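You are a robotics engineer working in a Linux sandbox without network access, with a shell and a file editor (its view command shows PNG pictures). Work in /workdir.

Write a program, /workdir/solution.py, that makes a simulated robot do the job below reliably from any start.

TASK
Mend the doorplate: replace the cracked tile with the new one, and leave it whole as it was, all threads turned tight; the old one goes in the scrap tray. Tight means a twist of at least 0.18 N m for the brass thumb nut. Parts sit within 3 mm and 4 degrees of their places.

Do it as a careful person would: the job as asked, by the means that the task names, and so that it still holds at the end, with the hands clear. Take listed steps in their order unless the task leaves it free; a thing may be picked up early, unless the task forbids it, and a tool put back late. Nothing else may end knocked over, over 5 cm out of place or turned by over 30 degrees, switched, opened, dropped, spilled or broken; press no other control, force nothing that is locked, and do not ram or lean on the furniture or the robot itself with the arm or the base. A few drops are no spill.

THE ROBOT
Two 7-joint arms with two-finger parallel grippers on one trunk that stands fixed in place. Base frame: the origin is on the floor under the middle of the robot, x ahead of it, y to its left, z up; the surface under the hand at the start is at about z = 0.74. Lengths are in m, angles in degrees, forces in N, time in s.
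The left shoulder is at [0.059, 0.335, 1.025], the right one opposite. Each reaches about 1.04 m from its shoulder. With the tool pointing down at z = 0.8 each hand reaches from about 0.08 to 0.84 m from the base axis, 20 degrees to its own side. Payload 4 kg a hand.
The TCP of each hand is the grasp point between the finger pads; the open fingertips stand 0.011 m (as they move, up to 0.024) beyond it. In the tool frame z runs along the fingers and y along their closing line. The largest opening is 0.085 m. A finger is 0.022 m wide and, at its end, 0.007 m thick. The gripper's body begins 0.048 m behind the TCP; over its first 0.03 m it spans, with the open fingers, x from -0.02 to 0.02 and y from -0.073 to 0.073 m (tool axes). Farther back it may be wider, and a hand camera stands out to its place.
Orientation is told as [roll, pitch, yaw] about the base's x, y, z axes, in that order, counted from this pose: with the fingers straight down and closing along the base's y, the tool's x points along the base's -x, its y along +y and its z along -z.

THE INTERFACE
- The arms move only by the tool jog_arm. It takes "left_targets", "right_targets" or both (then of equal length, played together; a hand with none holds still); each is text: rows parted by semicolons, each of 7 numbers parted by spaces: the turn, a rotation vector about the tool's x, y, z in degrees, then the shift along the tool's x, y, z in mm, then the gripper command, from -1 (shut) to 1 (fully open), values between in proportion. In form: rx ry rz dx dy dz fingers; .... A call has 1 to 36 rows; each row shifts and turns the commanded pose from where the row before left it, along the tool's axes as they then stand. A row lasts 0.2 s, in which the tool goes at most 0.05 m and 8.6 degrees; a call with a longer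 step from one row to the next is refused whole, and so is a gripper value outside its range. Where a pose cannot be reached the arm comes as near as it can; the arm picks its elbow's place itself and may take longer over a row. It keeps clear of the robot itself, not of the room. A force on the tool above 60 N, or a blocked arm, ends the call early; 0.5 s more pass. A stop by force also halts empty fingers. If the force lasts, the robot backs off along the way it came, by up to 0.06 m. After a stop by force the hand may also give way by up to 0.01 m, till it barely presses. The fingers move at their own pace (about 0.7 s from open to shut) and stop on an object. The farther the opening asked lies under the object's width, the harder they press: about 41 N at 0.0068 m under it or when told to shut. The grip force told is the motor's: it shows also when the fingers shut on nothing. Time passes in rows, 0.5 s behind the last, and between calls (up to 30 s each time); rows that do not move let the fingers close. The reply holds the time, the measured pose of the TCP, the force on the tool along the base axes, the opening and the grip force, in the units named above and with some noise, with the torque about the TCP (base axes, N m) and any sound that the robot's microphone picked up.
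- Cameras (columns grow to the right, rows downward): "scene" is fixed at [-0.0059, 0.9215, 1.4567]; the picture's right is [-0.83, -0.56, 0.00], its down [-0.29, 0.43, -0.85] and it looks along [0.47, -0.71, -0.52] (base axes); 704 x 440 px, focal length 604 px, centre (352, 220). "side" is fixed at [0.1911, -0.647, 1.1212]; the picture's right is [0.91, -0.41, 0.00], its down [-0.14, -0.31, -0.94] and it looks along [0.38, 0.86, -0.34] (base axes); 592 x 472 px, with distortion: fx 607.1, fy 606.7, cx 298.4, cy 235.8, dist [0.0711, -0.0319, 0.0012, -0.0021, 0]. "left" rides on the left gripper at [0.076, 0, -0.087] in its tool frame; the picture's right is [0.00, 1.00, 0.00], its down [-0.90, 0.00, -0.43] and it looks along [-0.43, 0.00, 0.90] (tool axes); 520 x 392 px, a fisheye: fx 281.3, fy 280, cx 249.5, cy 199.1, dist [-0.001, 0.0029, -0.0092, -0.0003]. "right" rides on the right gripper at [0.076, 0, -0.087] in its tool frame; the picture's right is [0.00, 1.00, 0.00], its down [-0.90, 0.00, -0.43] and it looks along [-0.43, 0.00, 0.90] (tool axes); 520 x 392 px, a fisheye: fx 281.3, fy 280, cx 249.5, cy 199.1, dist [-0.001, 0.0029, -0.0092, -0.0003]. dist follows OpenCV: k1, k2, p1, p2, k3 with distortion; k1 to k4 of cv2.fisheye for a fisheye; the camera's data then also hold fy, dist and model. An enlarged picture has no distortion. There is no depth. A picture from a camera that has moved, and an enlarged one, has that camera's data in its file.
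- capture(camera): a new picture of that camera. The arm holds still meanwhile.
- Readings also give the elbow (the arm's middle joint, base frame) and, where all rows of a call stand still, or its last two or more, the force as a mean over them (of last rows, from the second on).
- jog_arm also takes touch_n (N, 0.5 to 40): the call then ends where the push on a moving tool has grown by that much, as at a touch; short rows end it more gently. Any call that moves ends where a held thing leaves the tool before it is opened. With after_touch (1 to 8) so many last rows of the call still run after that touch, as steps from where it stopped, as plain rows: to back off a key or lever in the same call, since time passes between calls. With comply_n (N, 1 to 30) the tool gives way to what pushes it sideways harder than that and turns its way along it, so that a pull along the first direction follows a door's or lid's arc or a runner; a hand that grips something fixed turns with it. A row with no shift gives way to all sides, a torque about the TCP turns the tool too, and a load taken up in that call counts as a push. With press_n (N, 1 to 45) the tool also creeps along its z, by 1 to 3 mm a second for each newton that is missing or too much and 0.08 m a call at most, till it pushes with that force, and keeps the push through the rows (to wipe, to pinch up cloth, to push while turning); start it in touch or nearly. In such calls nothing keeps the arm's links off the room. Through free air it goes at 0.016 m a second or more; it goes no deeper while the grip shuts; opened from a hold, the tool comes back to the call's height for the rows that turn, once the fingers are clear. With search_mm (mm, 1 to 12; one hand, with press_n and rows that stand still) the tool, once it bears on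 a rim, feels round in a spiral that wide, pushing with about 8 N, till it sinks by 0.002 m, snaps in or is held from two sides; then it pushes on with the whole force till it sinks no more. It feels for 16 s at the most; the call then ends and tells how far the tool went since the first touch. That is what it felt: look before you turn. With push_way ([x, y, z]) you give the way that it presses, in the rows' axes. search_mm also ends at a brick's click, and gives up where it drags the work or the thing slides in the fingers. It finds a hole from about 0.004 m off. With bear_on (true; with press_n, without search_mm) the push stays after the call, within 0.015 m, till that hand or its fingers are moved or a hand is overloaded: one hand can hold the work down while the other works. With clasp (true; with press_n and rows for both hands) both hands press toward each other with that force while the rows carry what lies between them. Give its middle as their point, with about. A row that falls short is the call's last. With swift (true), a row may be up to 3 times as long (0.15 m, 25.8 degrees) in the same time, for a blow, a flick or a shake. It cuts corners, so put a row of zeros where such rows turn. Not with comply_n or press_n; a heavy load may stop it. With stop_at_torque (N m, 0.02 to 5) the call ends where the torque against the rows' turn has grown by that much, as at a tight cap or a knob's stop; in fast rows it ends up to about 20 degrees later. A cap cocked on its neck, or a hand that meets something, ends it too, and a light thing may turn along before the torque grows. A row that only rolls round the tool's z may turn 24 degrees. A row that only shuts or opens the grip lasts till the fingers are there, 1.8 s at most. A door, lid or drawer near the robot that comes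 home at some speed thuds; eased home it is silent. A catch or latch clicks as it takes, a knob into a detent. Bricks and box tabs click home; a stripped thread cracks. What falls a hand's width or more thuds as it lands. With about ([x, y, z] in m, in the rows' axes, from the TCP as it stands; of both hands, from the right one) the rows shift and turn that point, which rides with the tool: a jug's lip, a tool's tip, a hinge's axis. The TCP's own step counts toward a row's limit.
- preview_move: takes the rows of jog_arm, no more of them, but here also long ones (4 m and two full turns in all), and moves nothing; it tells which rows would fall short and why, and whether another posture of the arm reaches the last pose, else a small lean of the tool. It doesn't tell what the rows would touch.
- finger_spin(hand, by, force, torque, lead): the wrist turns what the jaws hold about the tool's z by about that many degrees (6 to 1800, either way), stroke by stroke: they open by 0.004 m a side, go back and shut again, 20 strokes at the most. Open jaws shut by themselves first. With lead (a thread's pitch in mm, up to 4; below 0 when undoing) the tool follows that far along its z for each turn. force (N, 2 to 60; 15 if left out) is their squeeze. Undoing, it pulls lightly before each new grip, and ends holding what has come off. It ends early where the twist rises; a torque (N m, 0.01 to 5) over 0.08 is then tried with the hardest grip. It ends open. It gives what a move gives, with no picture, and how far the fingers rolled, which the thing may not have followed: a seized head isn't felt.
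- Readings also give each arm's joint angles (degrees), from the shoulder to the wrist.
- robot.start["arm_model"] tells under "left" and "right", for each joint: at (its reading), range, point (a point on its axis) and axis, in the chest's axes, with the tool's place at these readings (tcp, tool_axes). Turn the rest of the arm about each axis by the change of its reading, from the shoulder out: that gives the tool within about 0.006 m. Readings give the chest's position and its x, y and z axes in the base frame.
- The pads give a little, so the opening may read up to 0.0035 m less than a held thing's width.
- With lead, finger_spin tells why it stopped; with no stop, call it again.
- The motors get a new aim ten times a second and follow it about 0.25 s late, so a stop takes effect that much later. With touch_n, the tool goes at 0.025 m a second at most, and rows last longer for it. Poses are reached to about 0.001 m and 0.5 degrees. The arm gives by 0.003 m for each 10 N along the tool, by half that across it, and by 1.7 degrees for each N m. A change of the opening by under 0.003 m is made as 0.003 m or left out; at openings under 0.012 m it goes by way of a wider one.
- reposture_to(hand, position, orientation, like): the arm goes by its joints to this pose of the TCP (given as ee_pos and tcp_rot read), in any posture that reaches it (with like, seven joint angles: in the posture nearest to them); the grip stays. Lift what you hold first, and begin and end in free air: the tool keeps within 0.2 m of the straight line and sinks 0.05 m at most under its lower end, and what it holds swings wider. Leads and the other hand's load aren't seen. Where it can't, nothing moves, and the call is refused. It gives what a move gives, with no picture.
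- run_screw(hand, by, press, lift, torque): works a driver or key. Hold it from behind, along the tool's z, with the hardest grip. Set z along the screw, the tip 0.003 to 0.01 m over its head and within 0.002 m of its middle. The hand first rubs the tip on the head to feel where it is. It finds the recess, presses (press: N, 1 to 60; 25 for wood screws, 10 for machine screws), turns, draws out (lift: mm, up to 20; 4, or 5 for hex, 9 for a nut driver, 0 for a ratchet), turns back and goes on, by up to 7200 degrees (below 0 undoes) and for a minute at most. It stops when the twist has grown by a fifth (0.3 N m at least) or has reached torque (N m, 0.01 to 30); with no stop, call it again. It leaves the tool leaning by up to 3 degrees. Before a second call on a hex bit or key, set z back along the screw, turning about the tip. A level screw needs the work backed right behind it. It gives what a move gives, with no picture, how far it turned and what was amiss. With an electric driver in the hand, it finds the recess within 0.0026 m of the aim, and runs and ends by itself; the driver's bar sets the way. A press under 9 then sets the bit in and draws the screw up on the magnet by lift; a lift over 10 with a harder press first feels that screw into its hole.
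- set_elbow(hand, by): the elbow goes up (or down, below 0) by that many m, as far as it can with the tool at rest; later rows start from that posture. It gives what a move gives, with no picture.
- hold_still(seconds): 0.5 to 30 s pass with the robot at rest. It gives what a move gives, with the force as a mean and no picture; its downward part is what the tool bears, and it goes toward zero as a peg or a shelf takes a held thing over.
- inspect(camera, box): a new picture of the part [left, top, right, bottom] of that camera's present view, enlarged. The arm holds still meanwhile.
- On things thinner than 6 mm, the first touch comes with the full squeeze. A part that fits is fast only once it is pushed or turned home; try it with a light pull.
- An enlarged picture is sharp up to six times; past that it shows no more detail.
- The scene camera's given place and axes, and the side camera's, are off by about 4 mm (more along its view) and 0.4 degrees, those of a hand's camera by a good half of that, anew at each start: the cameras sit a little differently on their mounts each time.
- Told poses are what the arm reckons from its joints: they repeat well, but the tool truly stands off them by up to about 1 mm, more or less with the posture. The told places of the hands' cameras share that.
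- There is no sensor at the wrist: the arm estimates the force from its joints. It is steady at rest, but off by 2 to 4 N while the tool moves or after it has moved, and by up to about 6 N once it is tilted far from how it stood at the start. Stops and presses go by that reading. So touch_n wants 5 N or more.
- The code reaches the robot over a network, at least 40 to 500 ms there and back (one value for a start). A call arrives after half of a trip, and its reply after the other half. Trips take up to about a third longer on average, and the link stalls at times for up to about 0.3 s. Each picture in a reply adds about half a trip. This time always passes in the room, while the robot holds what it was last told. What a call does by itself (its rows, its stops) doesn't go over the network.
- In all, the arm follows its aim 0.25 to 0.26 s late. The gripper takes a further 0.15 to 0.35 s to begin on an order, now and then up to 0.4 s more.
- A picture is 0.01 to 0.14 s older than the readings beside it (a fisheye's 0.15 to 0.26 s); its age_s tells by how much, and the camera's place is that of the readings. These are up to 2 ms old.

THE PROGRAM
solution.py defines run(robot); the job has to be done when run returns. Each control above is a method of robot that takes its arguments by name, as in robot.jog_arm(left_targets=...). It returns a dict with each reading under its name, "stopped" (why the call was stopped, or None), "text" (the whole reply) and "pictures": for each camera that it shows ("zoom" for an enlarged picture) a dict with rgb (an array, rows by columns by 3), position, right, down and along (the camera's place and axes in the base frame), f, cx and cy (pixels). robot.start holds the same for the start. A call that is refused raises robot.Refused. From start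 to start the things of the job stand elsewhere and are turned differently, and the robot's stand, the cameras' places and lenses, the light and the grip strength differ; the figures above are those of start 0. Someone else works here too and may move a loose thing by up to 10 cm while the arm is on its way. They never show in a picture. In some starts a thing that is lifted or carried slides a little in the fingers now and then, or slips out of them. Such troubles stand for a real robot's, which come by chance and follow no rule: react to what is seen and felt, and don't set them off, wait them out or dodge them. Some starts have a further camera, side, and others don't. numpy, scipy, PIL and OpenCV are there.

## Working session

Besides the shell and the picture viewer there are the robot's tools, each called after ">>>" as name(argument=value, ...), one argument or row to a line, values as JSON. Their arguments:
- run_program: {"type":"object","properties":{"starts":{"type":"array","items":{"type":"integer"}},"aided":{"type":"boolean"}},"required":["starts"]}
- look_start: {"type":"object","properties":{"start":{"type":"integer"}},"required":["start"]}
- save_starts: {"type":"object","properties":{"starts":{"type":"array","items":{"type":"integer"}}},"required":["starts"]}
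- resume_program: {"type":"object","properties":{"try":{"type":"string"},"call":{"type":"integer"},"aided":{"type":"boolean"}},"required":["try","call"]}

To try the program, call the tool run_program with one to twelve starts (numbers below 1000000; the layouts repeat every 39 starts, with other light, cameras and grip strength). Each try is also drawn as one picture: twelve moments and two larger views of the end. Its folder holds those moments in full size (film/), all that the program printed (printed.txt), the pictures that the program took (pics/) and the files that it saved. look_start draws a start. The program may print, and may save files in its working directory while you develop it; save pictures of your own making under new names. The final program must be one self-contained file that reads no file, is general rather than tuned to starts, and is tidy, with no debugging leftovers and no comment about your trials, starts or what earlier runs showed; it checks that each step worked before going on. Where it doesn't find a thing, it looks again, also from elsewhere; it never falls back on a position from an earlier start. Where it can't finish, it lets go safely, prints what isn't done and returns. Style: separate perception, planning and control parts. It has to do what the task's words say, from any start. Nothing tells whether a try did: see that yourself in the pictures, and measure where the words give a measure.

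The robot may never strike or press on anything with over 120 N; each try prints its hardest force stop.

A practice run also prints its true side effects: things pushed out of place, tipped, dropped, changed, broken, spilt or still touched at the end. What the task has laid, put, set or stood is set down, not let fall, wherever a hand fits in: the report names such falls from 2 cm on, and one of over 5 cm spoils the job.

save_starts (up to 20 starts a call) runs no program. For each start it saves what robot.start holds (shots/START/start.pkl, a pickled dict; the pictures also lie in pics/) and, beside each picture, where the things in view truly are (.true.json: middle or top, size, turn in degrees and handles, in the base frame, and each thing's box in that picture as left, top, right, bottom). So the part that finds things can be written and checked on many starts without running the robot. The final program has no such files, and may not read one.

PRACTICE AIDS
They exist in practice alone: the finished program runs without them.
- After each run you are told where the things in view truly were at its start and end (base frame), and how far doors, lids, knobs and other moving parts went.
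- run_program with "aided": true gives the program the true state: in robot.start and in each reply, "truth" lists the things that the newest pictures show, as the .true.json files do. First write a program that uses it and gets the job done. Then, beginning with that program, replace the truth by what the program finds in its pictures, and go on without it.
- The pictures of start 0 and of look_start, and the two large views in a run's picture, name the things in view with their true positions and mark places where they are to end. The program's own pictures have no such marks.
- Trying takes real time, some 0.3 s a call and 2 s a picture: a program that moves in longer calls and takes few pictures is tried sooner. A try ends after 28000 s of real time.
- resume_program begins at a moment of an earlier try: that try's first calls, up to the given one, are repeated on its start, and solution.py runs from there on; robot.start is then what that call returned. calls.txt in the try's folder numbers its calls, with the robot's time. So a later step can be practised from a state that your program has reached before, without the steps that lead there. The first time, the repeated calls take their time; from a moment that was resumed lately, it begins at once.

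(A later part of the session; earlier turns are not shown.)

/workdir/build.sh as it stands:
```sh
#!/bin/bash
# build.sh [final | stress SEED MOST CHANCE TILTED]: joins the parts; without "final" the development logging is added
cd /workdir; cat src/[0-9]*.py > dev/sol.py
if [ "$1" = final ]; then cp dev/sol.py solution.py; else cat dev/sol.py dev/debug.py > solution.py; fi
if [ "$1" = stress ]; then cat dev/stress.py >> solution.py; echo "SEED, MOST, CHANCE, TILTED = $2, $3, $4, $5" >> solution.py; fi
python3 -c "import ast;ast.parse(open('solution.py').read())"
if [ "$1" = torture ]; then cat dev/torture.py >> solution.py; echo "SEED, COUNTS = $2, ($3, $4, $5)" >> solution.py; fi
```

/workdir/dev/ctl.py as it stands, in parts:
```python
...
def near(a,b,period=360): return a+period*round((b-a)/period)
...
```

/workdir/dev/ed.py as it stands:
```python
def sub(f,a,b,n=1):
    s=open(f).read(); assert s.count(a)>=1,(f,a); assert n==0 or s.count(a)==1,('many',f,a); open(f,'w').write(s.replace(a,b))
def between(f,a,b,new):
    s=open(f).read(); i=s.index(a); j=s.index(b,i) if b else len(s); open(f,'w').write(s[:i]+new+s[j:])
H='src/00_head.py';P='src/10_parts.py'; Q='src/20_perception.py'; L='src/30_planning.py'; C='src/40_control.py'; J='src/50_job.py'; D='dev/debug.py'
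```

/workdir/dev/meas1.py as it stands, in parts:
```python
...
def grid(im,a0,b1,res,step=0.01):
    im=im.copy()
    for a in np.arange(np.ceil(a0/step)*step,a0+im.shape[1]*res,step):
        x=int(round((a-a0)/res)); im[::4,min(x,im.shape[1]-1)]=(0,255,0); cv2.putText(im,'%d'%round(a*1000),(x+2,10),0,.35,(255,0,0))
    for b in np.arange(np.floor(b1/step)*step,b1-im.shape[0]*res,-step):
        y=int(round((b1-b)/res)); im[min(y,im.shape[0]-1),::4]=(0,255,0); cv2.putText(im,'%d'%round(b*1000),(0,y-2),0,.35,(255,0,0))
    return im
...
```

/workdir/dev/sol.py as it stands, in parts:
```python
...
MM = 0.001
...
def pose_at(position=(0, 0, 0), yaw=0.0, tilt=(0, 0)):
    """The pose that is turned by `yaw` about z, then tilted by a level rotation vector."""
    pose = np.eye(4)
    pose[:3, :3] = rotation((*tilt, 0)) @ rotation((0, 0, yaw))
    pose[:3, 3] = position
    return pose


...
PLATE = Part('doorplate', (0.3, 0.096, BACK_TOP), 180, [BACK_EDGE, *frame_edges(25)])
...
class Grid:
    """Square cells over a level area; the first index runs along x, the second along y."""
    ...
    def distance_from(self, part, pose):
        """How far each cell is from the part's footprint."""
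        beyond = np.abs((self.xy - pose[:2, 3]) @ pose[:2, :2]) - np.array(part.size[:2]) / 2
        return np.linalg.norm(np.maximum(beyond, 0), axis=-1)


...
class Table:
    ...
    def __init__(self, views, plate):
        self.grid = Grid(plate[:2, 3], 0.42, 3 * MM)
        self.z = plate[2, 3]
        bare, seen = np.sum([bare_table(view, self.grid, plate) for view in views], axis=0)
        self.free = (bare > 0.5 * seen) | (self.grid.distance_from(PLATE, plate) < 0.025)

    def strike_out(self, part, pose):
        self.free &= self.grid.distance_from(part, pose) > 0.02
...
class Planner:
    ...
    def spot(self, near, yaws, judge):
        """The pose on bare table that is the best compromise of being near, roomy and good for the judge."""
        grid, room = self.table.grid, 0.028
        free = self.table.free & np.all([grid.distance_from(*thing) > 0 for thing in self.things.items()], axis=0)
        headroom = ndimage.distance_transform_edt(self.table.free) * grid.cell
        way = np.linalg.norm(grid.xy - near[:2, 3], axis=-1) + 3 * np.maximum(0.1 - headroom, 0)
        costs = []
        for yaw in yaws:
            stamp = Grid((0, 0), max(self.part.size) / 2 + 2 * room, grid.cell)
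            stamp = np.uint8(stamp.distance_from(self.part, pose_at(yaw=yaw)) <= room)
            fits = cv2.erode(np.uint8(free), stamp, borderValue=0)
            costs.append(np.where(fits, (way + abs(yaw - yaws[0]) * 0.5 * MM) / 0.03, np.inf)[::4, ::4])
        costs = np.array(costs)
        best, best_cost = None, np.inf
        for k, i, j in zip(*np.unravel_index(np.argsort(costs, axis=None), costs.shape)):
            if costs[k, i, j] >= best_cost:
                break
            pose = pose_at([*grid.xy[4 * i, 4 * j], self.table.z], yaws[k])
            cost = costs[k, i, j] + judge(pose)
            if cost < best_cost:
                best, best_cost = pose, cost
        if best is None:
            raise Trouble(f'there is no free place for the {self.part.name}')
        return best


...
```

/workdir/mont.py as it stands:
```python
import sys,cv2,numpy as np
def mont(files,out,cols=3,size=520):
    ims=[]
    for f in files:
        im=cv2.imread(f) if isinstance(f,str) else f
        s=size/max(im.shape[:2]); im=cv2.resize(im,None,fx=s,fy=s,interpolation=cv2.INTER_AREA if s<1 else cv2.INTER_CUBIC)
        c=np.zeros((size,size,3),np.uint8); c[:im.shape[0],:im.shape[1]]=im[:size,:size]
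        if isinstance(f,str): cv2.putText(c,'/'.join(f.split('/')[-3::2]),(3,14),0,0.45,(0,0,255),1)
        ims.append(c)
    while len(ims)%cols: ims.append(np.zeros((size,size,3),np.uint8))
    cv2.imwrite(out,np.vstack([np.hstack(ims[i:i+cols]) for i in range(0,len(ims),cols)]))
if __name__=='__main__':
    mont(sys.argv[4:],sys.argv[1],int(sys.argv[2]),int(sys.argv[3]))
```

View /tmp/m.png

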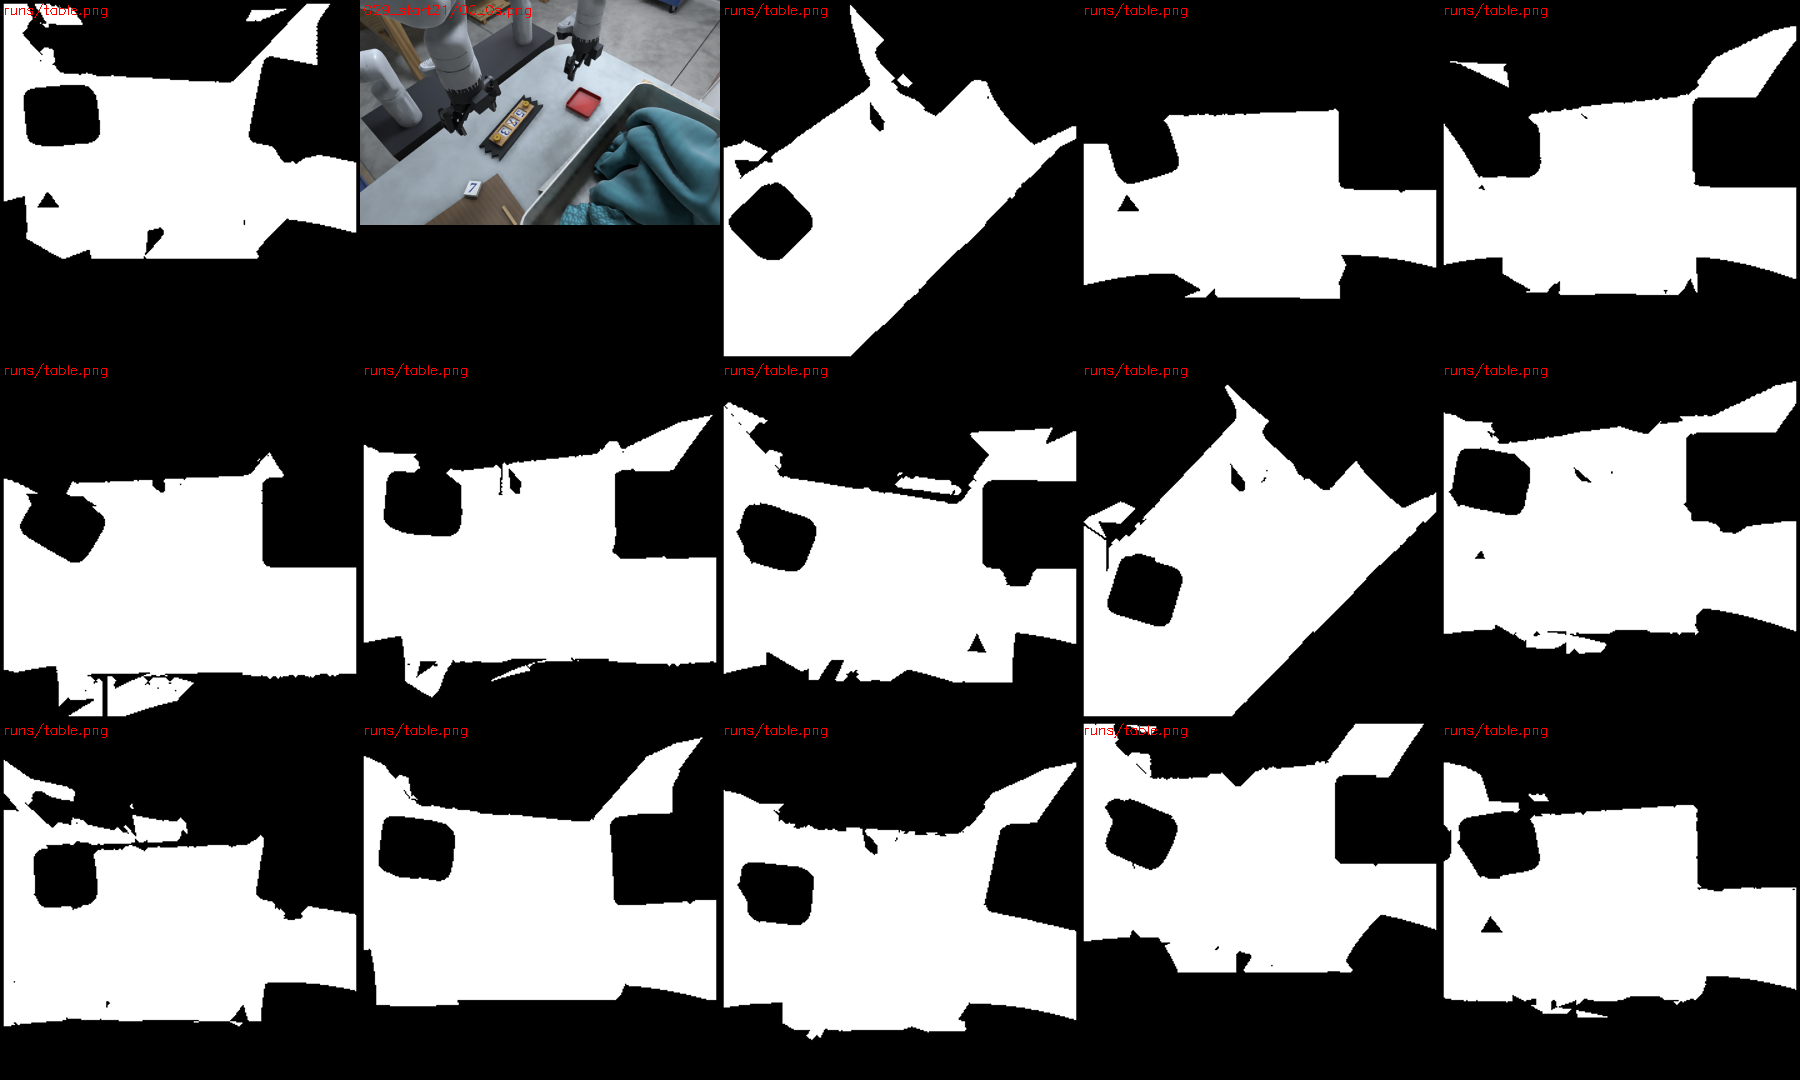

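```bash
cd /workdir && cat > /tmp/e.py <<'EOF'
import sys; sys.path.insert(0,'dev')
from ed import *
sub(L,'''        self.free = (bare > 0.5 * seen) | (self.grid.distance_from(PLATE, plate) < 0.025)
''','''        self.free = (bare > 0.5 * seen) | (self.grid.distance_from(PLATE, plate) < 0.025)
        self.free |= (seen == 0) & ndimage.binary_closing(self.free, iterations=7)
''')
between(L,'''        grid, room = self.table.grid, 0.028''','''        costs = np.array(costs)''','''        grid = self.table.grid
        free = self.table.free & np.all([grid.distance_from(*thing) > 0 for thing in self.things.items()], axis=0)
        headroom = ndimage.distance_transform_edt(self.table.free) * grid.cell
        way = np.linalg.norm(grid.xy - near[:2, 3], axis=-1) + 3 * np.maximum(0.1 - headroom, 0)
        costs = []
        for yaw in yaws:
            margin = Grid((0, 0), max(self.part.size) / 2 + 0.05, grid.cell).distance_from(self.part, pose_at(yaw=yaw))
            fits = [cv2.erode(np.uint8(free), np.uint8(margin <= room), borderValue=0) > 0 for room in (0.028, 0.014)]
            crowding = np.select(fits, (0, 12), np.inf)
            costs.append((crowding + (way + abs(yaw - yaws[0]) * 0.5 * MM) / 0.03)[::4, ::4])
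''')
EOF
python3 /tmp/e.py && ./build.sh && awk 'length>120' src/*.py; grep -n "FORCED" runs/027_start18/log.txt | tail -3; awk '/FORCED DROP new/{n++} n>0' runs/027_start18/log.txt | grep -v "match" | cut -c1-170 | tail -150 | head -70
```

```text
1544:1307.3 c644 FORCED DROP new tile [ 575.2 -157.3  793.4] y-89.1 t[-0.1  0.1]
1611:1393.0 c687 FORCED DROP new tile [ 646.1 -172.6  793.7] y-98.5 t[0.1 0.4]
1638:1455.5 c720 FORCED DROP new tile [ 615.  -167.9  793.4] y-80.8 t[-0.2 -0. ]
1829.2 c939       fit new tile 0.45 [ 580.4 -169.3  735.5] y-93.6 t[2.3 1. ] d[  6.1  10.7 -20.3]
1829.2 c939       fit new tile 0.45 [ 580.2 -169.6  736. ] y-93.6 t[2.4 1. ] d[  7.3  10.9 -32. ]
1829.2 c939       fit new tile 0.57 [ 571.4 -181.4  777.6] y-91.7 t[ 81.6 -14.2] d[-0.8 -0.3 -0.1]
1829.2 c939       fit new tile 0.56 [ 569.2 -194.   779.1] y-108.0 t[-95.7  16.6] d[-0.4 -0.3  1.4]
1829.2 c939       fit new tile 0.96 [ 580.6 -169.4  747.9] y139.7 t[-164.9  -69.5] d[  7.8  12.2 -20.8]
1829.2 c939       fit new tile 0.21 [ 572.7 -181.2  777.7] y-101.0 t[ 88.3 -17.2] d[ 1.1 -0.3 -0. ]
1831.9 c941       fit new tile 0.33 [581.2 -80.3 754.6] y85.5 t[ 0. -0.] d[-0.3 -0.3 -1.1]
1831.9 c941       fit new tile 0.45 [585.2 -73.2 743.6] y84.5 t[-3.4 -0.9] d[  3.8   8.2 -12.1]
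1831.9 c941       fit new tile 0.46 [587.8 -67.7 737.1] y85.4 t[-0.8 -0.1] d[  6.3  12.3 -18.7]
1831.9 c941       fit new tile 0.49 [ 577.6 -101.   775.5] y68.7 t[-87.3  18.3] d[ 0.2  1.6 -1.9]
1831.9 c941       fit new tile 0.49 [580.2 -88.3 775.7] y87.6 t[ 88.9 -18.7] d[ 1.8  1.3 -1.7]
1831.9 c941       fit new tile 0.86 [581.8 -82.7 765. ] y-56.9 t[-170.  -45.] d[ 1.   1.2 -3.1]
1831.9 c941       fit new tile 0.42 [ 578.9 -102.8  777.4] y85.6 t[-89.6   6.9] d[ 2.  -0.  -0.3]
1831.9 c941     MEASURE FAILED new tile
1834.6 c943       fit new tile 0.23 [ 567.1 -187.2  772.7] y-94.3 t[-0.  0.] d[-1.4  1.4  0. ]
1834.6 c943       fit new tile 0.44 [ 580.4 -169.6  735.7] y-93.6 t[2.1 0.9] d[ 11.8  18.9 -37.1]
1834.6 c943       fit new tile 0.59 [ 567.9 -190.4  794.1] y-91.7 t[ 85.2 -12.7] d[ 1.1  0.2 -0.7]
1834.6 c943       fit new tile 0.59 [ 566.  -203.3  795.1] y-105.1 t[-92.9  13.7] d[1.  0.1 0.3]
1834.6 c943       fit new tile 0.57 [ 573.9 -179.6  769.5] y83.2 t[169.1 -16.1] d[  4.4  10.2 -16.1]
1834.6 c943       fit new tile 0.22 [ 568.1 -190.6  794.7] y-97.9 t[ 89.1 -12.4] d[ 0.3 -0.1  0. ]
1847.2 c946   rest right j[  1  -5   2 121   0  63   1]
1850.6 c949   rest right j[  1  -4   3 121   0  64   1]
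1861.6 c954       fit new tile 0.16 [581.6 -84.7 755.7] y-85.6 t[-0.  0.] d[ 1.6 -0.4 -0. ]
1861.6 c954       fit new tile 0.50 [583.  -84.7 751. ] y-92.4 t[4.8 0.6] d[ 3.  -0.5 -4.7]
1861.6 c954       fit new tile 0.46 [574.  -75.3 772.1] y-97.4 t[-4.5  7.7] d[-4.4 10.2  3.6]
1861.6 c954       fit new tile 0.62 [586.4 -85.4 766.1] y-99.3 t[ -18.9 -162. ] d[ 2.1 -0.6 -2.7]
1861.6 c954       fit new tile 0.35 [581.3 -83.  755.5] y-94.4 t[0.  0.1] d[-0.1 -0.5 -0.2]
1861.6 c954     MEASURE FAILED new tile
1864.2 c956       fit new tile 0.23 [587.3 -93.4 739.7] y-87.7 t[-0. -0.] d[ 0.2  0.9 -0.1]
1864.2 c956       fit new tile 0.80 [591.1 -97.5 749. ] y-20.1 t[  85.6 -144.3] d[ 1.3 -1.5 -3.7]
1864.2 c956       fit new tile 0.51 [587.1 -90.5 740.6] y-94.3 t[ 0.1 -0.1] d[-0.9  0.8  0.9]
1864.2 c956     MEASURE FAILED new tile
1867.1 c958       fit new tile 0.37 [574.1 -73.7 772.5] y-94.4 t[0.  0.1] d[-0.2  0.6 -0.3]
1867.1 c958       fit new tile 0.46 [573.1 -74.1 774.2] y-97.6 t[-4.7  8.2] d[-1.2  0.1  1.5]
1867.1 c958       fit new tile 0.51 [586.5 -89.2 742.8] y-94.0 t[ 1.3 -0.7] d[ 14.8 -12.8 -42.4]
1867.1 c958       fit new tile 0.37 [574.1 -73.7 772.5] y-94.4 t[0.  0.1] d[-1.9 -1.8 -0.2]
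1867.1 c958     MEASURE FAILED new tile
1889.9 c966       fit new tile 0.29 [ 574.5 -179.3  755.7] y-94.5 t[-0. -0.] d[ 0.2  0.7 -0. ]
1889.9 c966       fit new tile 0.53 [ 580.  -184.6  744.4] y-94.0 t[ 0.5 -0.8] d[  5.7  -6.  -11.3]
1889.9 c966       fit new tile 0.53 [ 580.  -184.6  744.4] y-94.0 t[ 0.5 -0.8] d[  5.7  -4.6 -11.3]
1889.9 c966       fit new tile 0.91 [ 581.2 -186.1  754.8] y-10.8 t[-109.2  141.9] d[  7.1  -7.3 -13. ]
1889.9 c966       fit new tile 0.16 [ 573.9 -178.5  755.5] y-91.9 t[-0.  0.] d[ 0.2 -0.1 -0.2]
1889.9 c966     MEASURE FAILED new tile
1892.5 c968       fit new tile 0.29 [ 581.6 -190.9  740.8] y85.7 t[-0.  -0.2] d[ 0.2 -0.9  1.1]
1892.5 c968       fit new tile 0.54 [ 580.1 -184.6  744.3] y-94.0 t[ 0.5 -0.8] d[-2.8  2.5  4.5]
1892.5 c968       fit new tile 0.90 [ 581.6 -186.4  754.2] y-22.9 t[-93.7 152.6] d[-0.7  0.6  1.2]
1892.5 c968       fit new tile 0.50 [ 582.  -186.6  740.8] y-94.3 t[ 0.  -0.2] d[-0.5  0.6  1.1]
1892.5 c968     MEASURE FAILED new tile
1895.3 c970       fit new tile 0.23 [ 562.3 -170.7  772.7] y-94.4 t[-0. -0.] d[-2.  -0.7 -0. ]
1895.3 c970       fit new tile 0.53 [ 579.7 -184.2  745. ] y-94.0 t[ 0.6 -0.8] d[ 15.4 -14.2 -27.8]
1895.3 c970       fit new tile 0.53 [ 579.7 -184.2  745. ] y-94.0 t[ 0.6 -0.8] d[ 15.4 -14.2 -27.8]
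1895.3 c970       fit new tile 0.58 [ 573.9 -177.7  770. ] y-92.1 t[  -9.9 -173.7] d[  8.9  -9.1 -15.7]
1895.3 c970       fit new tile 0.23 [ 566.4 -171.   772.7] y-94.4 t[-0. -0.] d[ 2.  -2.1 -0.1]
1895.3 c970     MEASURE FAILED new tile
1898.2 c972       fit new tile 0.49 [582.3 -81.3 754.1] y85.5 t[-0.   0.2] d[ 0.9 -1.3 -1.7]
1898.2 c972       fit new tile 0.68 [565.5 -75.9 781.6] y66.5 t[21.3 94.6] d[ 0.1 -0.8  0.9]
1898.2 c972       fit new tile 0.47 [575.9 -77.9 779.1] y89.2 t[-13.  -90.6] d[ 0.3 -1.2 -1.6]
1898.2 c972       fit new tile 0.98 [592.2 -88.  747.7] y145.6 t[-77.1 155.3] d[  9.8  -6.8 -19.7]
1898.2 c972       fit new tile 0.18 [565.2 -76.1 780.7] y75.5 t[22.6 87.1] d[-0.3 -0.1  0. ]
1919.2 c980       fit new tile 0.46 [581.4 -82.5 755.4] y-94.5 t[-0. -0.] d[-0.   1.7 -0.3]
1919.2 c980       fit new tile 0.61 [581.8 -83.4 752.7] y-93.9 t[ 4.5 -0.8] d[ 0.3 -2.  -3. ]
1919.2 c980       fit new tile 0.54 [583.  -59.1 779.6] y-94.4 t[90.2 -6.9] d[0.1 1.5 1.8]
1919.2 c980       fit new tile 0.54 [582.  -72.1 779.4] y-94.4 t[-89.3   6.8] d[0.1 1.5 1.6]
1919.2 c980       fit new tile 0.69 [581.5 -85.6 766.1] y65.4 t[170.9 -45.2] d[ 0.2 -2.8 -2.4]
1919.2 c980       fit new tile 0.27 [581.8 -81.  755.4] y-93.9 t[ 0. -0.] d[ 0.1 -0.3 -0.3]
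1921.8 c982       fit new tile 0.21 [ 582.4 -103.2  739.7] y-94.6 t[0. 0.] d[-0.5 -1.8 -0. ]
1921.8 c982       fit new tile 0.55 [582.6 -95.7 741.1] y-93.0 t[ 1.9 -1.5] d[-0.2  2.9  1.4]
1921.8 c982       fit new tile 0.52 [582.2 -76.3 761.9] y-91.6 t[90.7 -4.8] d[ 0.  -0.2  0.2]
1921.8 c982       fit new tile 0.52 [581.5 -89.2 761.7] y-94.5 t[-89.    4.8] d[ 0.3 -0.2 -0. ]
1921.8 c982       fit new tile 0.70 [581.5 -94.8 755.5] y11.9 t[-135.   112.1] d[-0.2  2.4  2.8]
```

```bash
cd /workdir && sed -n 1638,1700p runs/027_start18/log.txt | cut -c1-150; ls runs/027_start18/pics | sed -n 1,3p; cat dev/pix.py
```

```text
1455.5 c720 FORCED DROP new tile [ 615.  -167.9  793.4] y-80.8 t[-0.2 -0. ]
1459.5 c724       fit new tile 0.01 [ 616.6 -168.8  739.7] y-84.5 t[-0.  0.] d[ 1.6 -0.9  0. ]
1459.5 c724       fit new tile 0.03 [ 620.  -170.8  761.7] y-82.1 t[-89.1 -12.4] d[ 0.3 -0.2  0. ]
1459.5 c724     MEASURE FAILED new tile
1464.3 c727       fit new tile 0.01 [ 616.2 -167.8  739.7] y-76.3 t[-0. -0.] d[1.1 0.1 0. ]
1464.3 c727       fit new tile 0.13 [ 615.7 -165.1  761.7] y85.8 t[89.8 -6.5] d[ 1.5 -3.3 -0. ]
1464.3 c727     MEASURE FAILED new tile
1466.9 c729       match new tile r0.20 0.59[ 577.9 -183.6] 0.54[585.  -79.3] 0.32[ 572.2 -159.3]
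1466.9 c729       match new tile r0.20 0.58[ 575.  -179.3] 0.56[583.6 -80.8] 0.34[ 575.  -140.8]
1466.9 c729       match new tile r0.20 0.48[ 573.6 -175. ] 0.45[582.2 -83.6] 0.40[ 576.4 -137.9]
1469.4 c731       fit new tile 0.36 [ 578.5 -184.7  739.9] y-94.2 t[-0.1 -0. ] d[ 0.7 -1.1  0.2]
1469.4 c731       fit new tile 0.49 [ 576.2 -181.6  749.4] y-94.5 t[-6.4  1.8] d[-1.7  0.6  9.6]
1469.4 c731       fit new tile 0.55 [ 576.3 -179.5  765.1] y-95.5 t[93.4 -7.6] d[ 0.8 -2.6  3.2]
1469.4 c731       fit new tile 1.00 [ 577.2 -180.8  760.8] y16.2 t[ 134.4 -110.8] d[1.3 3.8 8.3]
1469.4 c731       fit new tile 0.51 [ 576.2 -181.8  761.8] y-94.2 t[89.8 -6.7] d[-0.4 -1.4  0. ]
1469.4 c731     MEASURE FAILED new tile
1472.0 c733       fit new tile 0.34 [ 576.1 -179.4  754. ] y-94.2 t[-0.   0.1] d[ 1.1 -0.1 -1.7]
1472.0 c733       fit new tile 0.53 [ 576.9 -180.7  749.6] y-93.5 t[ 5.2 -2.4] d[ 0.5 -1.3 -6.1]
1472.0 c733       fit new tile 0.53 [ 576.9 -180.6  749.6] y-93.5 t[ 5.2 -2.4] d[ 1.9 -1.3 -6.1]
1472.0 c733       fit new tile 0.45 [ 576.4 -180.5  750.3] y-94.1 t[16.2 -1.4] d[ -0.2  -7.9 -17.3]
1472.0 c733       fit new tile 0.44 [ 576.2 -182.8  750.7] y-94.3 t[-3.2  1.2] d[  4.6  -5.3 -19.5]
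1472.0 c733       fit new tile 0.53 [ 576.5 -176.   776.4] y-95.4 t[90.7 -7.2] d[-0.1 -0.3 -1.4]
1472.0 c733       fit new tile 0.53 [ 575.5 -188.9  776.1] y-93.7 t[-88.7   7.1] d[-0.2 -0.3 -1.7]
1472.0 c733       fit new tile 0.85 [ 576.  -184.5  761.5] y84.0 t[-163.2   14.5] d[ 0.2 -2.7 -5.9]
1472.0 c733       fit new tile 0.51 [ 575.7 -188.7  777.7] y-94.3 t[-89.8   6.7] d[ 0.3 -0.3 -0. ]
1472.0 c733     MEASURE FAILED new tile
1474.7 c735       fit new tile 0.34 [583.5 -81.5 753.8] y85.6 t[-0.  -0.1] d[-0.1 -0.7 -2. ]
1474.7 c735       fit new tile 0.40 [583.8 -81.9 750.6] y85.8 t[ 1.4 -0.1] d[  0.1  -2.8 -17. ]
1474.7 c735       fit new tile 0.72 [583.8 -82.1 763.4] y120.1 t[-40.1 175. ] d[ 0.4  0.8 -3.7]
1474.7 c735       fit new tile 0.35 [583.4 -82.6 753.7] y85.7 t[ 0.  -0.1] d[ 0.3  0.2 -2. ]
1474.7 c735     MEASURE FAILED new tile
1477.4 c737       fit new tile 0.31 [586.3 -79.4 739.9] y-94.3 t[ 0. -0.] d[ 1.3 -0.1  0.2]
1477.4 c737       fit new tile 0.45 [585.4 -81.9 747.3] y83.7 t[-12.   -4.5] d[ 0.4 -4.1  7.6]
1477.4 c737       fit new tile 0.45 [583.9 -81.8 750. ] y-94.1 t[0.9 0.9] d[-1.2 -2.5 10.3]
1477.4 c737       fit new tile 0.51 [583.9 -81.5 749. ] y85.7 t[0.5 2.4] d[ 5.3 -0.6 -4.7]
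1477.4 c737       fit new tile 0.42 [585.4 -82.2 748.1] y82.8 t[-17.4  -4.9] d[ 2.5  1.5 -4.5]
1477.4 c737       fit new tile 0.76 [583.8 -81.9 762.9] y112.0 t[-27.4 177. ] d[-0.4 -2.   8.8]
1477.4 c737       fit new tile 0.39 [584.2 -80.  741.8] y85.7 t[-0.1 -0. ] d[-1.1  0.1  2.1]
1477.4 c737     MEASURE FAILED new tile
1484.2 c740       fit new tile 0.00 [ 614.  -166.6  739.7] y-78.9 t[-0.  0.] d[-1.   1.3  0. ]
1484.2 c740       fit new tile 0.03 [ 612.9 -158.1  739.7] y-68.8 t[-0.  0.] d[ 1.4  4.  -0. ]
1484.2 c740     MEASURE FAILED new tile
1487.0 c742       match new tile r0.20 0.55[ 566.4 -182.2] 0.51[576.4 -76.5] 0.38[ 679.3 -159.3]
1487.0 c742       match new tile r0.20 0.53[ 576.4 -179.3] 0.45[583.6 -80.8] 0.31[ 585.  -142.2]
1487.0 c742       match new tile r0.20 0.43[ 585.  -177.9] 0.38[593.6 -83.6] 0.29[ 590.7 -140.8]
1489.4 c744       fit new tile 0.51 [ 569.1 -183.   741.5] y85.8 t[-0.   0.2] d[ 2.6 -0.9  1.8]
1489.4 c744       fit new tile 0.49 [ 570.2 -182.6  743.8] y85.6 t[0.1 0.9] d[ 2.3 -0.4  4. ]
1489.4 c744       fit new tile 0.49 [ 570.2 -182.6  743.8] y85.6 t[0.1 0.9] d[ 0.5 -1.4 -9.8]
1489.4 c744       fit new tile 0.47 [ 565.  -180.9  764.2] y83.1 t[ 0.7 91.2] d[-0.6  1.3 -0.5]
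1489.4 c744       fit new tile 0.48 [ 578.  -181.   763.9] y96.1 t[ -0.6 -88.8] d[-0.6  2.2 -0.8]
1489.4 c744       fit new tile 0.85 [ 566.4 -182.2  755.5] y66.4 t[ 39.3 165.2] d[1.  0.7 1.9]
1489.4 c744       fit new tile 0.51 [ 569.1 -183.   741.5] y85.8 t[-0.   0.2] d[0.8 0.3 1.8]
1489.4 c744     MEASURE FAILED new tile
1492.1 c746       fit new tile 0.22 [ 575.2 -180.2  754.6] y-93.8 t[-0.   0.1] d[-1.3 -0.8 -1.1]
1492.1 c746       fit new tile 0.53 [ 569.7 -182.7  742.9] y-94.7 t[1.2 1.6] d[ -6.7  -2.  -12.8]
1492.1 c746       fit new tile 0.53 [ 569.7 -182.7  742.9] y-94.7 t[1.2 1.6] d[ -6.7  -3.4 -12.8]
1492.1 c746       fit new tile 0.43 [ 588.  -179.9  780. ] y-84.1 t[ -0.8 -88.2] d[-0.7  2.2 -0.7]
1492.1 c746       fit new tile 0.46 [ 574.6 -179.8  779.4] y-97.2 t[ 0.1 91.4] d[-1.2  1.3 -1.3]
1492.1 c746       fit new tile 0.99 [ 570.3 -182.5  756.9] y159.8 t[150.8  97.3] d[ -5.1  -2.1 -11.5]
1492.1 c746       fit new tile 0.20 [ 575.2 -180.2  754.8] y-93.7 t[-0.   0.1] d[-1.3  0.4 -0.9]
1492.1 c746     MEASURE FAILED new tile
1494.8 c748       fit new tile 0.39 [576.2 -78.8 740.2] y85.6 t[-0.  0.] d[-0.2 -2.4  0.5]
1494.8 c748       fit new tile 0.51 [577.2 -79.5 742.1] y86.6 t[-1.9  3.8] d[ 0.8 -1.6  2.3]
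000_left.json
000_left.png
000_right.json
import sys,glob,re,os
def pics(run):
    calls=[int(l.split()[0]) for l in open(f'/workdir/runs/{run}/calls.txt') if l.split()[0].isdigit() and ('inspect' in l or 'capture' in l)]
    files=sorted((f for f in glob.glob(f'/workdir/runs/{run}/pics/*.png') if not os.path.basename(f).startswith('000_')),key=lambda f:int(os.path.basename(f).split('_')[0]))
    return dict(zip(calls,files))
if __name__=='__main__':
    p=pics(sys.argv[1]); print(' '.join(p[int(c)] for c in sys.argv[2:]))
```

```bash
cd /workdir && python3 mont.py /tmp/m.png 3 560 $(python3 dev/pix.py 027_start18 724 729 742) ; grep -n "match new tile" runs/027_start18/log.txt | awk -F: '$1>1638' | head -24 | cut -c1-120; grep -n "\[ *6[78][0-9]\.[0-9] *-1[56]" runs/027_start18/log.txt | awk -F: '$1>1638' | head -20 | cut -c1-150
```

```text
1645:1466.9 c729       match new tile r0.20 0.59[ 577.9 -183.6] 0.54[585.  -79.3] 0.32[ 572.2 -159.3]
1646:1466.9 c729       match new tile r0.20 0.58[ 575.  -179.3] 0.56[583.6 -80.8] 0.34[ 575.  -140.8]
1647:1466.9 c729       match new tile r0.20 0.48[ 573.6 -175. ] 0.45[582.2 -83.6] 0.40[ 576.4 -137.9]
1680:1487.0 c742       match new tile r0.20 0.55[ 566.4 -182.2] 0.51[576.4 -76.5] 0.38[ 679.3 -159.3]
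1681:1487.0 c742       match new tile r0.20 0.53[ 576.4 -179.3] 0.45[583.6 -80.8] 0.31[ 585.  -142.2]
1682:1487.0 c742       match new tile r0.20 0.43[ 585.  -177.9] 0.38[593.6 -83.6] 0.29[ 590.7 -140.8]
1719:1506.6 c755       match new tile r0.20 0.43[ 573.6 -175. ] 0.37[ 680.7 -157.9] 0.26[ 416.4 -190.8]
1720:1506.6 c755       match new tile r0.20 0.42[ 575.  -180.8] 0.27[ 423.6 -136.5] 0.26[ 677.9 -165. ]
1721:1506.6 c755       match new tile r0.20 0.34[ 576.4 -185. ] 0.29[ 456.4 -200.8] 0.27[ 582.2 -156.5]
1753:1519.8 c765       match new tile r0.55 0.43[ 572.9 -175.7] 0.35[ 681.4 -158.6] 0.33[ 925.7 -161.4]
1754:1519.8 c765       match new tile r0.55 0.43[ 575.7 -180. ] 0.29[ 901.4 -172.9] 0.28[ 674.3 -157.1]
1755:1519.8 c765       match new tile r0.55 0.34[ 577.1 -184.3] 0.29[ 455.7 -200. ] 0.28[ 878.6 -177.1]
1787:1533.6 c774       match new tile r0.55 0.47[590.  -67.1] 0.45[ 582.9 -167.1] 0.31[ 418.6 -204.3]
1788:1533.6 c774       match new tile r0.55 0.49[587.1 -80. ] 0.44[ 578.6 -178.6] 0.35[ 412.9 -197.1]
1789:1533.6 c774       match new tile r0.55 0.48[582.9 -94.3] 0.42[ 574.3 -190. ] 0.37[ 414.3 -208.6]
1815:1533.6 c779       match new tile r0.55 0.36[ 602.9 -107.1] 0.27[895.7 -11.4] 0.27[ 958.6 -320. ]
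1816:1533.6 c779       match new tile r0.55 0.36[582.9 -72.9] 0.28[865.7  18.6] 0.27[ 930.  -282.9]
1817:1533.6 c779       match new tile r0.55 0.34[562.9 -37.1] 0.27[838.6  45.7] 0.26[ 895.7 -238.6]
1833:1553.5 c784       match new tile r0.55 0.22[411.4 -62.9] 0.19[448.6 -52.9] 0.17[227.1 -92.9]
1834:1553.5 c784       match new tile r0.55 0.26[410.  -42.9] 0.19[444.3 -35.7] 0.17[235.7 -74.3]
1835:1553.5 c784       match new tile r0.55 0.22[410.  -22.9] 0.19[441.4 -15.7] 0.17[241.4  31.4]
1836:1561.7 c787       match new tile r0.55 0.59[ 580.  -181.4] 0.54[587.1 -77.1] 0.32[ 581.4 -131.4]
1837:1561.7 c787       match new tile r0.55 0.59[ 574.3 -178.6] 0.56[582.9 -80. ] 0.32[412.9 -90. ]
1838:1561.7 c787       match new tile r0.55 0.55[ 568.6 -178.6] 0.54[577.1 -82.9] 0.34[ 570.  -141.4]
1680:1487.0 c742       match new tile r0.20 0.55[ 566.4 -182.2] 0.51[576.4 -76.5] 0.38[ 679.3 -159.3]
1719:1506.6 c755       match new tile r0.20 0.43[ 573.6 -175. ] 0.37[ 680.7 -157.9] 0.26[ 416.4 -190.8]
1720:1506.6 c755       match new tile r0.20 0.42[ 575.  -180.8] 0.27[ 423.6 -136.5] 0.26[ 677.9 -165. ]
1739:1514.4 c761       fit new tile 0.22 [ 682.3 -155.6  739.7] y-88.6 t[-0.  0.] d[1.6 2.2 0. ]
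1740:1514.4 c761       fit new tile 0.44 [ 686.9 -151.3  722. ] y90.3 t[-4.2 -2.7] d[  6.1   6.6 -17.7]
1741:1514.4 c761       fit new tile 0.44 [ 686.9 -151.3  722. ] y-89.7 t[-4.2 -2.7] d[  6.1   6.6 -17.7]
1742:1514.4 c761       fit new tile 0.44 [ 686.7 -151.5  722.4] y90.3 t[-4.7 -2.7] d[  7.9  15.5 -29.9]
1743:1514.4 c761       fit new tile 0.44 [ 686.8 -151.4  722.2] y90.2 t[-4.3 -2.8] d[  6.6   8.7 -31.8]
1745:1514.4 c761       fit new tile 0.33 [ 680.5 -157.6  752.7] y155.3 t[  90.9 -155.4] d[ 0.1 -0.2 -0.1]
1753:1519.8 c765       match new tile r0.55 0.43[ 572.9 -175.7] 0.35[ 681.4 -158.6] 0.33[ 925.7 -161.4]
1754:1519.8 c765       match new tile r0.55 0.43[ 575.7 -180. ] 0.29[ 901.4 -172.9] 0.28[ 674.3 -157.1]
1773:1531.0 c771       fit new tile 0.28 [ 682.6 -159.1  738.9] y91.5 t[-0.  0.] d[ 1.2 -0.5 -0.9]
1774:1531.0 c771       fit new tile 0.44 [ 686.9 -151.3  721.9] y90.4 t[-4.2 -2.6] d[  6.9   7.3 -17.8]
1775:1531.0 c771       fit new tile 0.44 [ 686.9 -151.3  721.9] y90.4 t[-4.2 -2.6] d[  5.5   7.3 -17.8]
1776:1531.0 c771       fit new tile 0.43 [ 686.8 -151.5  722.4] y90.3 t[-4.8 -2.6] d[  8.1  15.5 -30. ]
1777:1531.0 c771       fit new tile 0.44 [ 686.9 -151.4  722.2] y90.3 t[-4.4 -2.8] d[  6.6   8.7 -31.9]
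1779:1531.0 c771       fit new tile 0.32 [ 680.6 -157.7  752.7] y151.4 t[  85.6 -158.3] d[ 0.  -0.2 -0.1]
1867:1582.2 c798       match new tile r0.55 0.57[ 578.6 -188.6] 0.53[585.7 -87.1] 0.35[ 682.9 -161.4]
1868:1582.2 c798       match new tile r0.55 0.57[ 575.7 -180. ] 0.52[582.9 -80. ] 0.29[ 678.6 -155.7]
1957:1633.9 c830       match new tile r0.20 0.54[577.5 -86.3] 0.38[ 678.9 -162. ] 0.37[ 571.7 -187.7]
```

View /tmp/m.png

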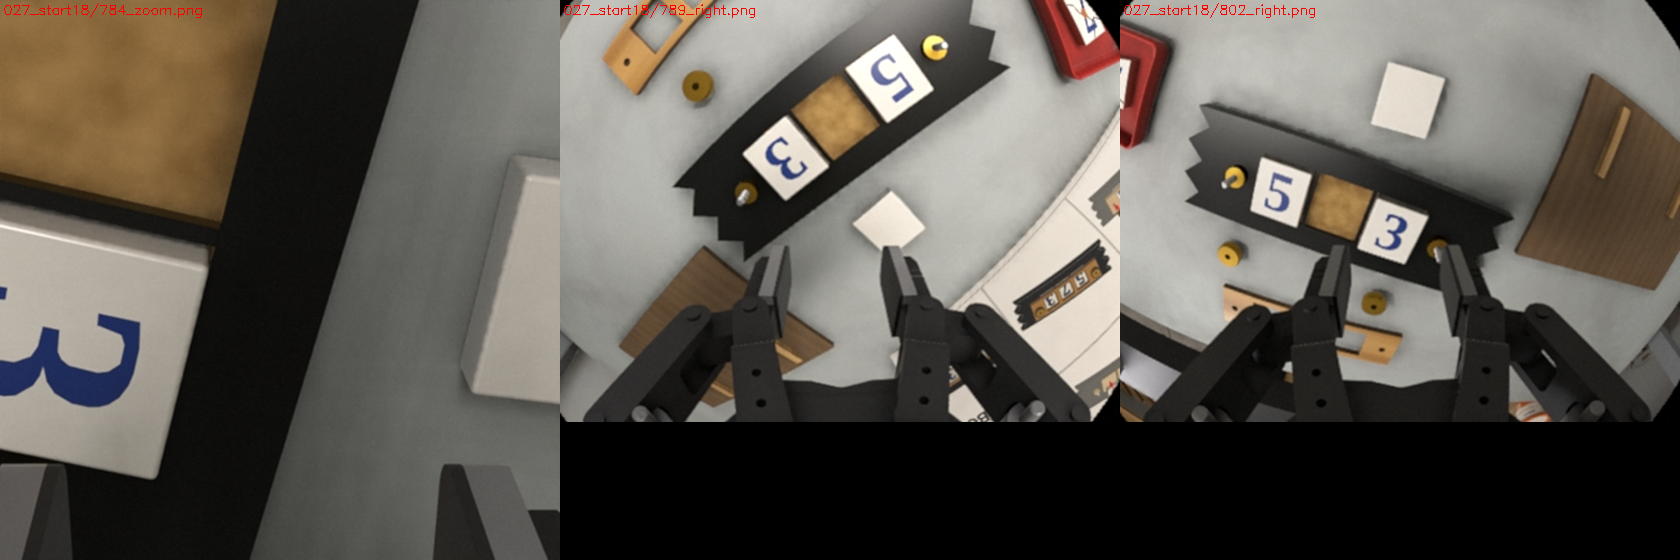

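```bash
cd /workdir && python3 mont.py /tmp/m.png 2 700 $(python3 dev/pix.py 027_start18 761 771) ; cat dev/t11.py; sed -n 1736,1746p runs/027_start18/log.txt | cut -c1-150
```

```text
# replays measure() on recorded pictures: run call part x y z yaw
import sys,re,time; sys.path.insert(0,'/workdir/dev')
import sol; from sol import *; from cam import load; from pix import pics
np.set_printoptions(precision=1,suppress=True)
def d(p,part): 
    if p is None: return 'None'
    f=part.footing(p); return 'mid %s low %.1f up%s foot y%.0f t%s'%(transform(p,part.middle)*1000,part.lowest(p)*1000,p[:3,2]*10,yaw_of(f),tilt_of(f))
def mount_of(run):
    m=[l for l in open(f'/workdir/runs/{run}/log.txt') if ' mount ' in l][1].split(' mount ')[1]
    v=[float(x) for x in re.findall(r'-?\d+\.?\d*',m)]; return pose_at(np.array(v[:3])*MM,v[3],v[4:6])
def draw(v,part,pose,size=380):
    walls=part.tumbled if part.tumbled and pose[2,2]<0.6 else part.outlines
    e=find_edges(v,walls,pose,0.6*MM); m=np.abs(e.misfit(v,pose)); px=v.project(transform(pose,e.points))
    k=size/max(v.rgb.shape[:2]); im=cv2.resize(v.rgb[...,::-1].astype('u1'),None,fx=k,fy=k,interpolation=cv2.INTER_CUBIC)
    noise=np.hypot(max(w.slack for w in walls),0.3*e.scale)
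    for p,w,dd in zip(px,e.weight,m):
        c=(0,0,255) if w==0 else (255,0,255) if dd>3*noise else (0,255,255) if w<0.7 else (0,255,0)
        cv2.circle(im,(int((p[0]+.5)*k),int((p[1]+.5)*k)),1,c,-1)
    out=np.zeros((size,size,3),'u1'); out[:im.shape[0],:im.shape[1]]=im; return out
LOG=[]
_fit=sol.fit
def lfit(views,part,guess,*a,**k):
    o=_fit(views,part,guess,*a,**k); LOG.append(o); return o
sol.fit=lfit
def case(file,mount,part,p,y,show=3):
    v=View(load(file),mount); LOG.clear(); t=time.time(); g=pose_at(np.array(p)*MM,y)
    r=measure(v,part,g); print(file[-28:],'%.1fs'%(time.time()-t),d(r,part))
    for o in sorted(LOG,key=lambda o:-o.support)[:show]: print('      %.2f'%o.support,d(o.pose,part))
    return draw(v,part,r if r is not None else max(LOG,key=lambda o:o.support).pose)
if __name__=='__main__':
    run='016_start17'; M=mount_of(run); P=pics(run)
    ims=[case(P[c],M,NUT,p,0,5) for c,p in ((320,(405,29,739.5)),(329,(401,23,739.5)),(336,(401,23,739.5)),(338,(401,23,755.5)))]
    cv2.imwrite('/workdir/pics/m1.png',np.hstack(ims))
1511.7 c759       fit new tile 0.52 [ 575.7 -170.7  775.4] y85.6 t[89.4 -6.4] d[ 0.   0.8 -2.3]
1511.7 c759       fit new tile 0.70 [ 574.8 -176.2  762.5] y-146.3 t[154.9 -90. ] d[-0.5  1.3 -4.6]
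1511.7 c759       fit new tile 0.50 [ 574.7 -177.5  768.7] y61.1 t[ -51.  -172.6] d[-0.7  0.7  0. ]
1514.4 c761       fit new tile 0.22 [ 682.3 -155.6  739.7] y-88.6 t[-0.  0.] d[1.6 2.2 0. ]
1514.4 c761       fit new tile 0.44 [ 686.9 -151.3  722. ] y90.3 t[-4.2 -2.7] d[  6.1   6.6 -17.7]
1514.4 c761       fit new tile 0.44 [ 686.9 -151.3  722. ] y-89.7 t[-4.2 -2.7] d[  6.1   6.6 -17.7]
1514.4 c761       fit new tile 0.44 [ 686.7 -151.5  722.4] y90.3 t[-4.7 -2.7] d[  7.9  15.5 -29.9]
1514.4 c761       fit new tile 0.44 [ 686.8 -151.4  722.2] y90.2 t[-4.3 -2.8] d[  6.6   8.7 -31.8]
1514.4 c761       fit new tile 1.00 [ 686.5 -149.9  734. ] y-33.4 t[153.   82.6] d[  7.8   5.7 -18.4]
1514.4 c761       fit new tile 0.33 [ 680.5 -157.6  752.7] y155.3 t[  90.9 -155.4] d[ 0.1 -0.2 -0.1]
1517.2 c763       fit new tile 0.21 [ 574.3 -188.   772.8] y-94.2 t[0. 0.] d[-2.1 -3.   0. ]
```

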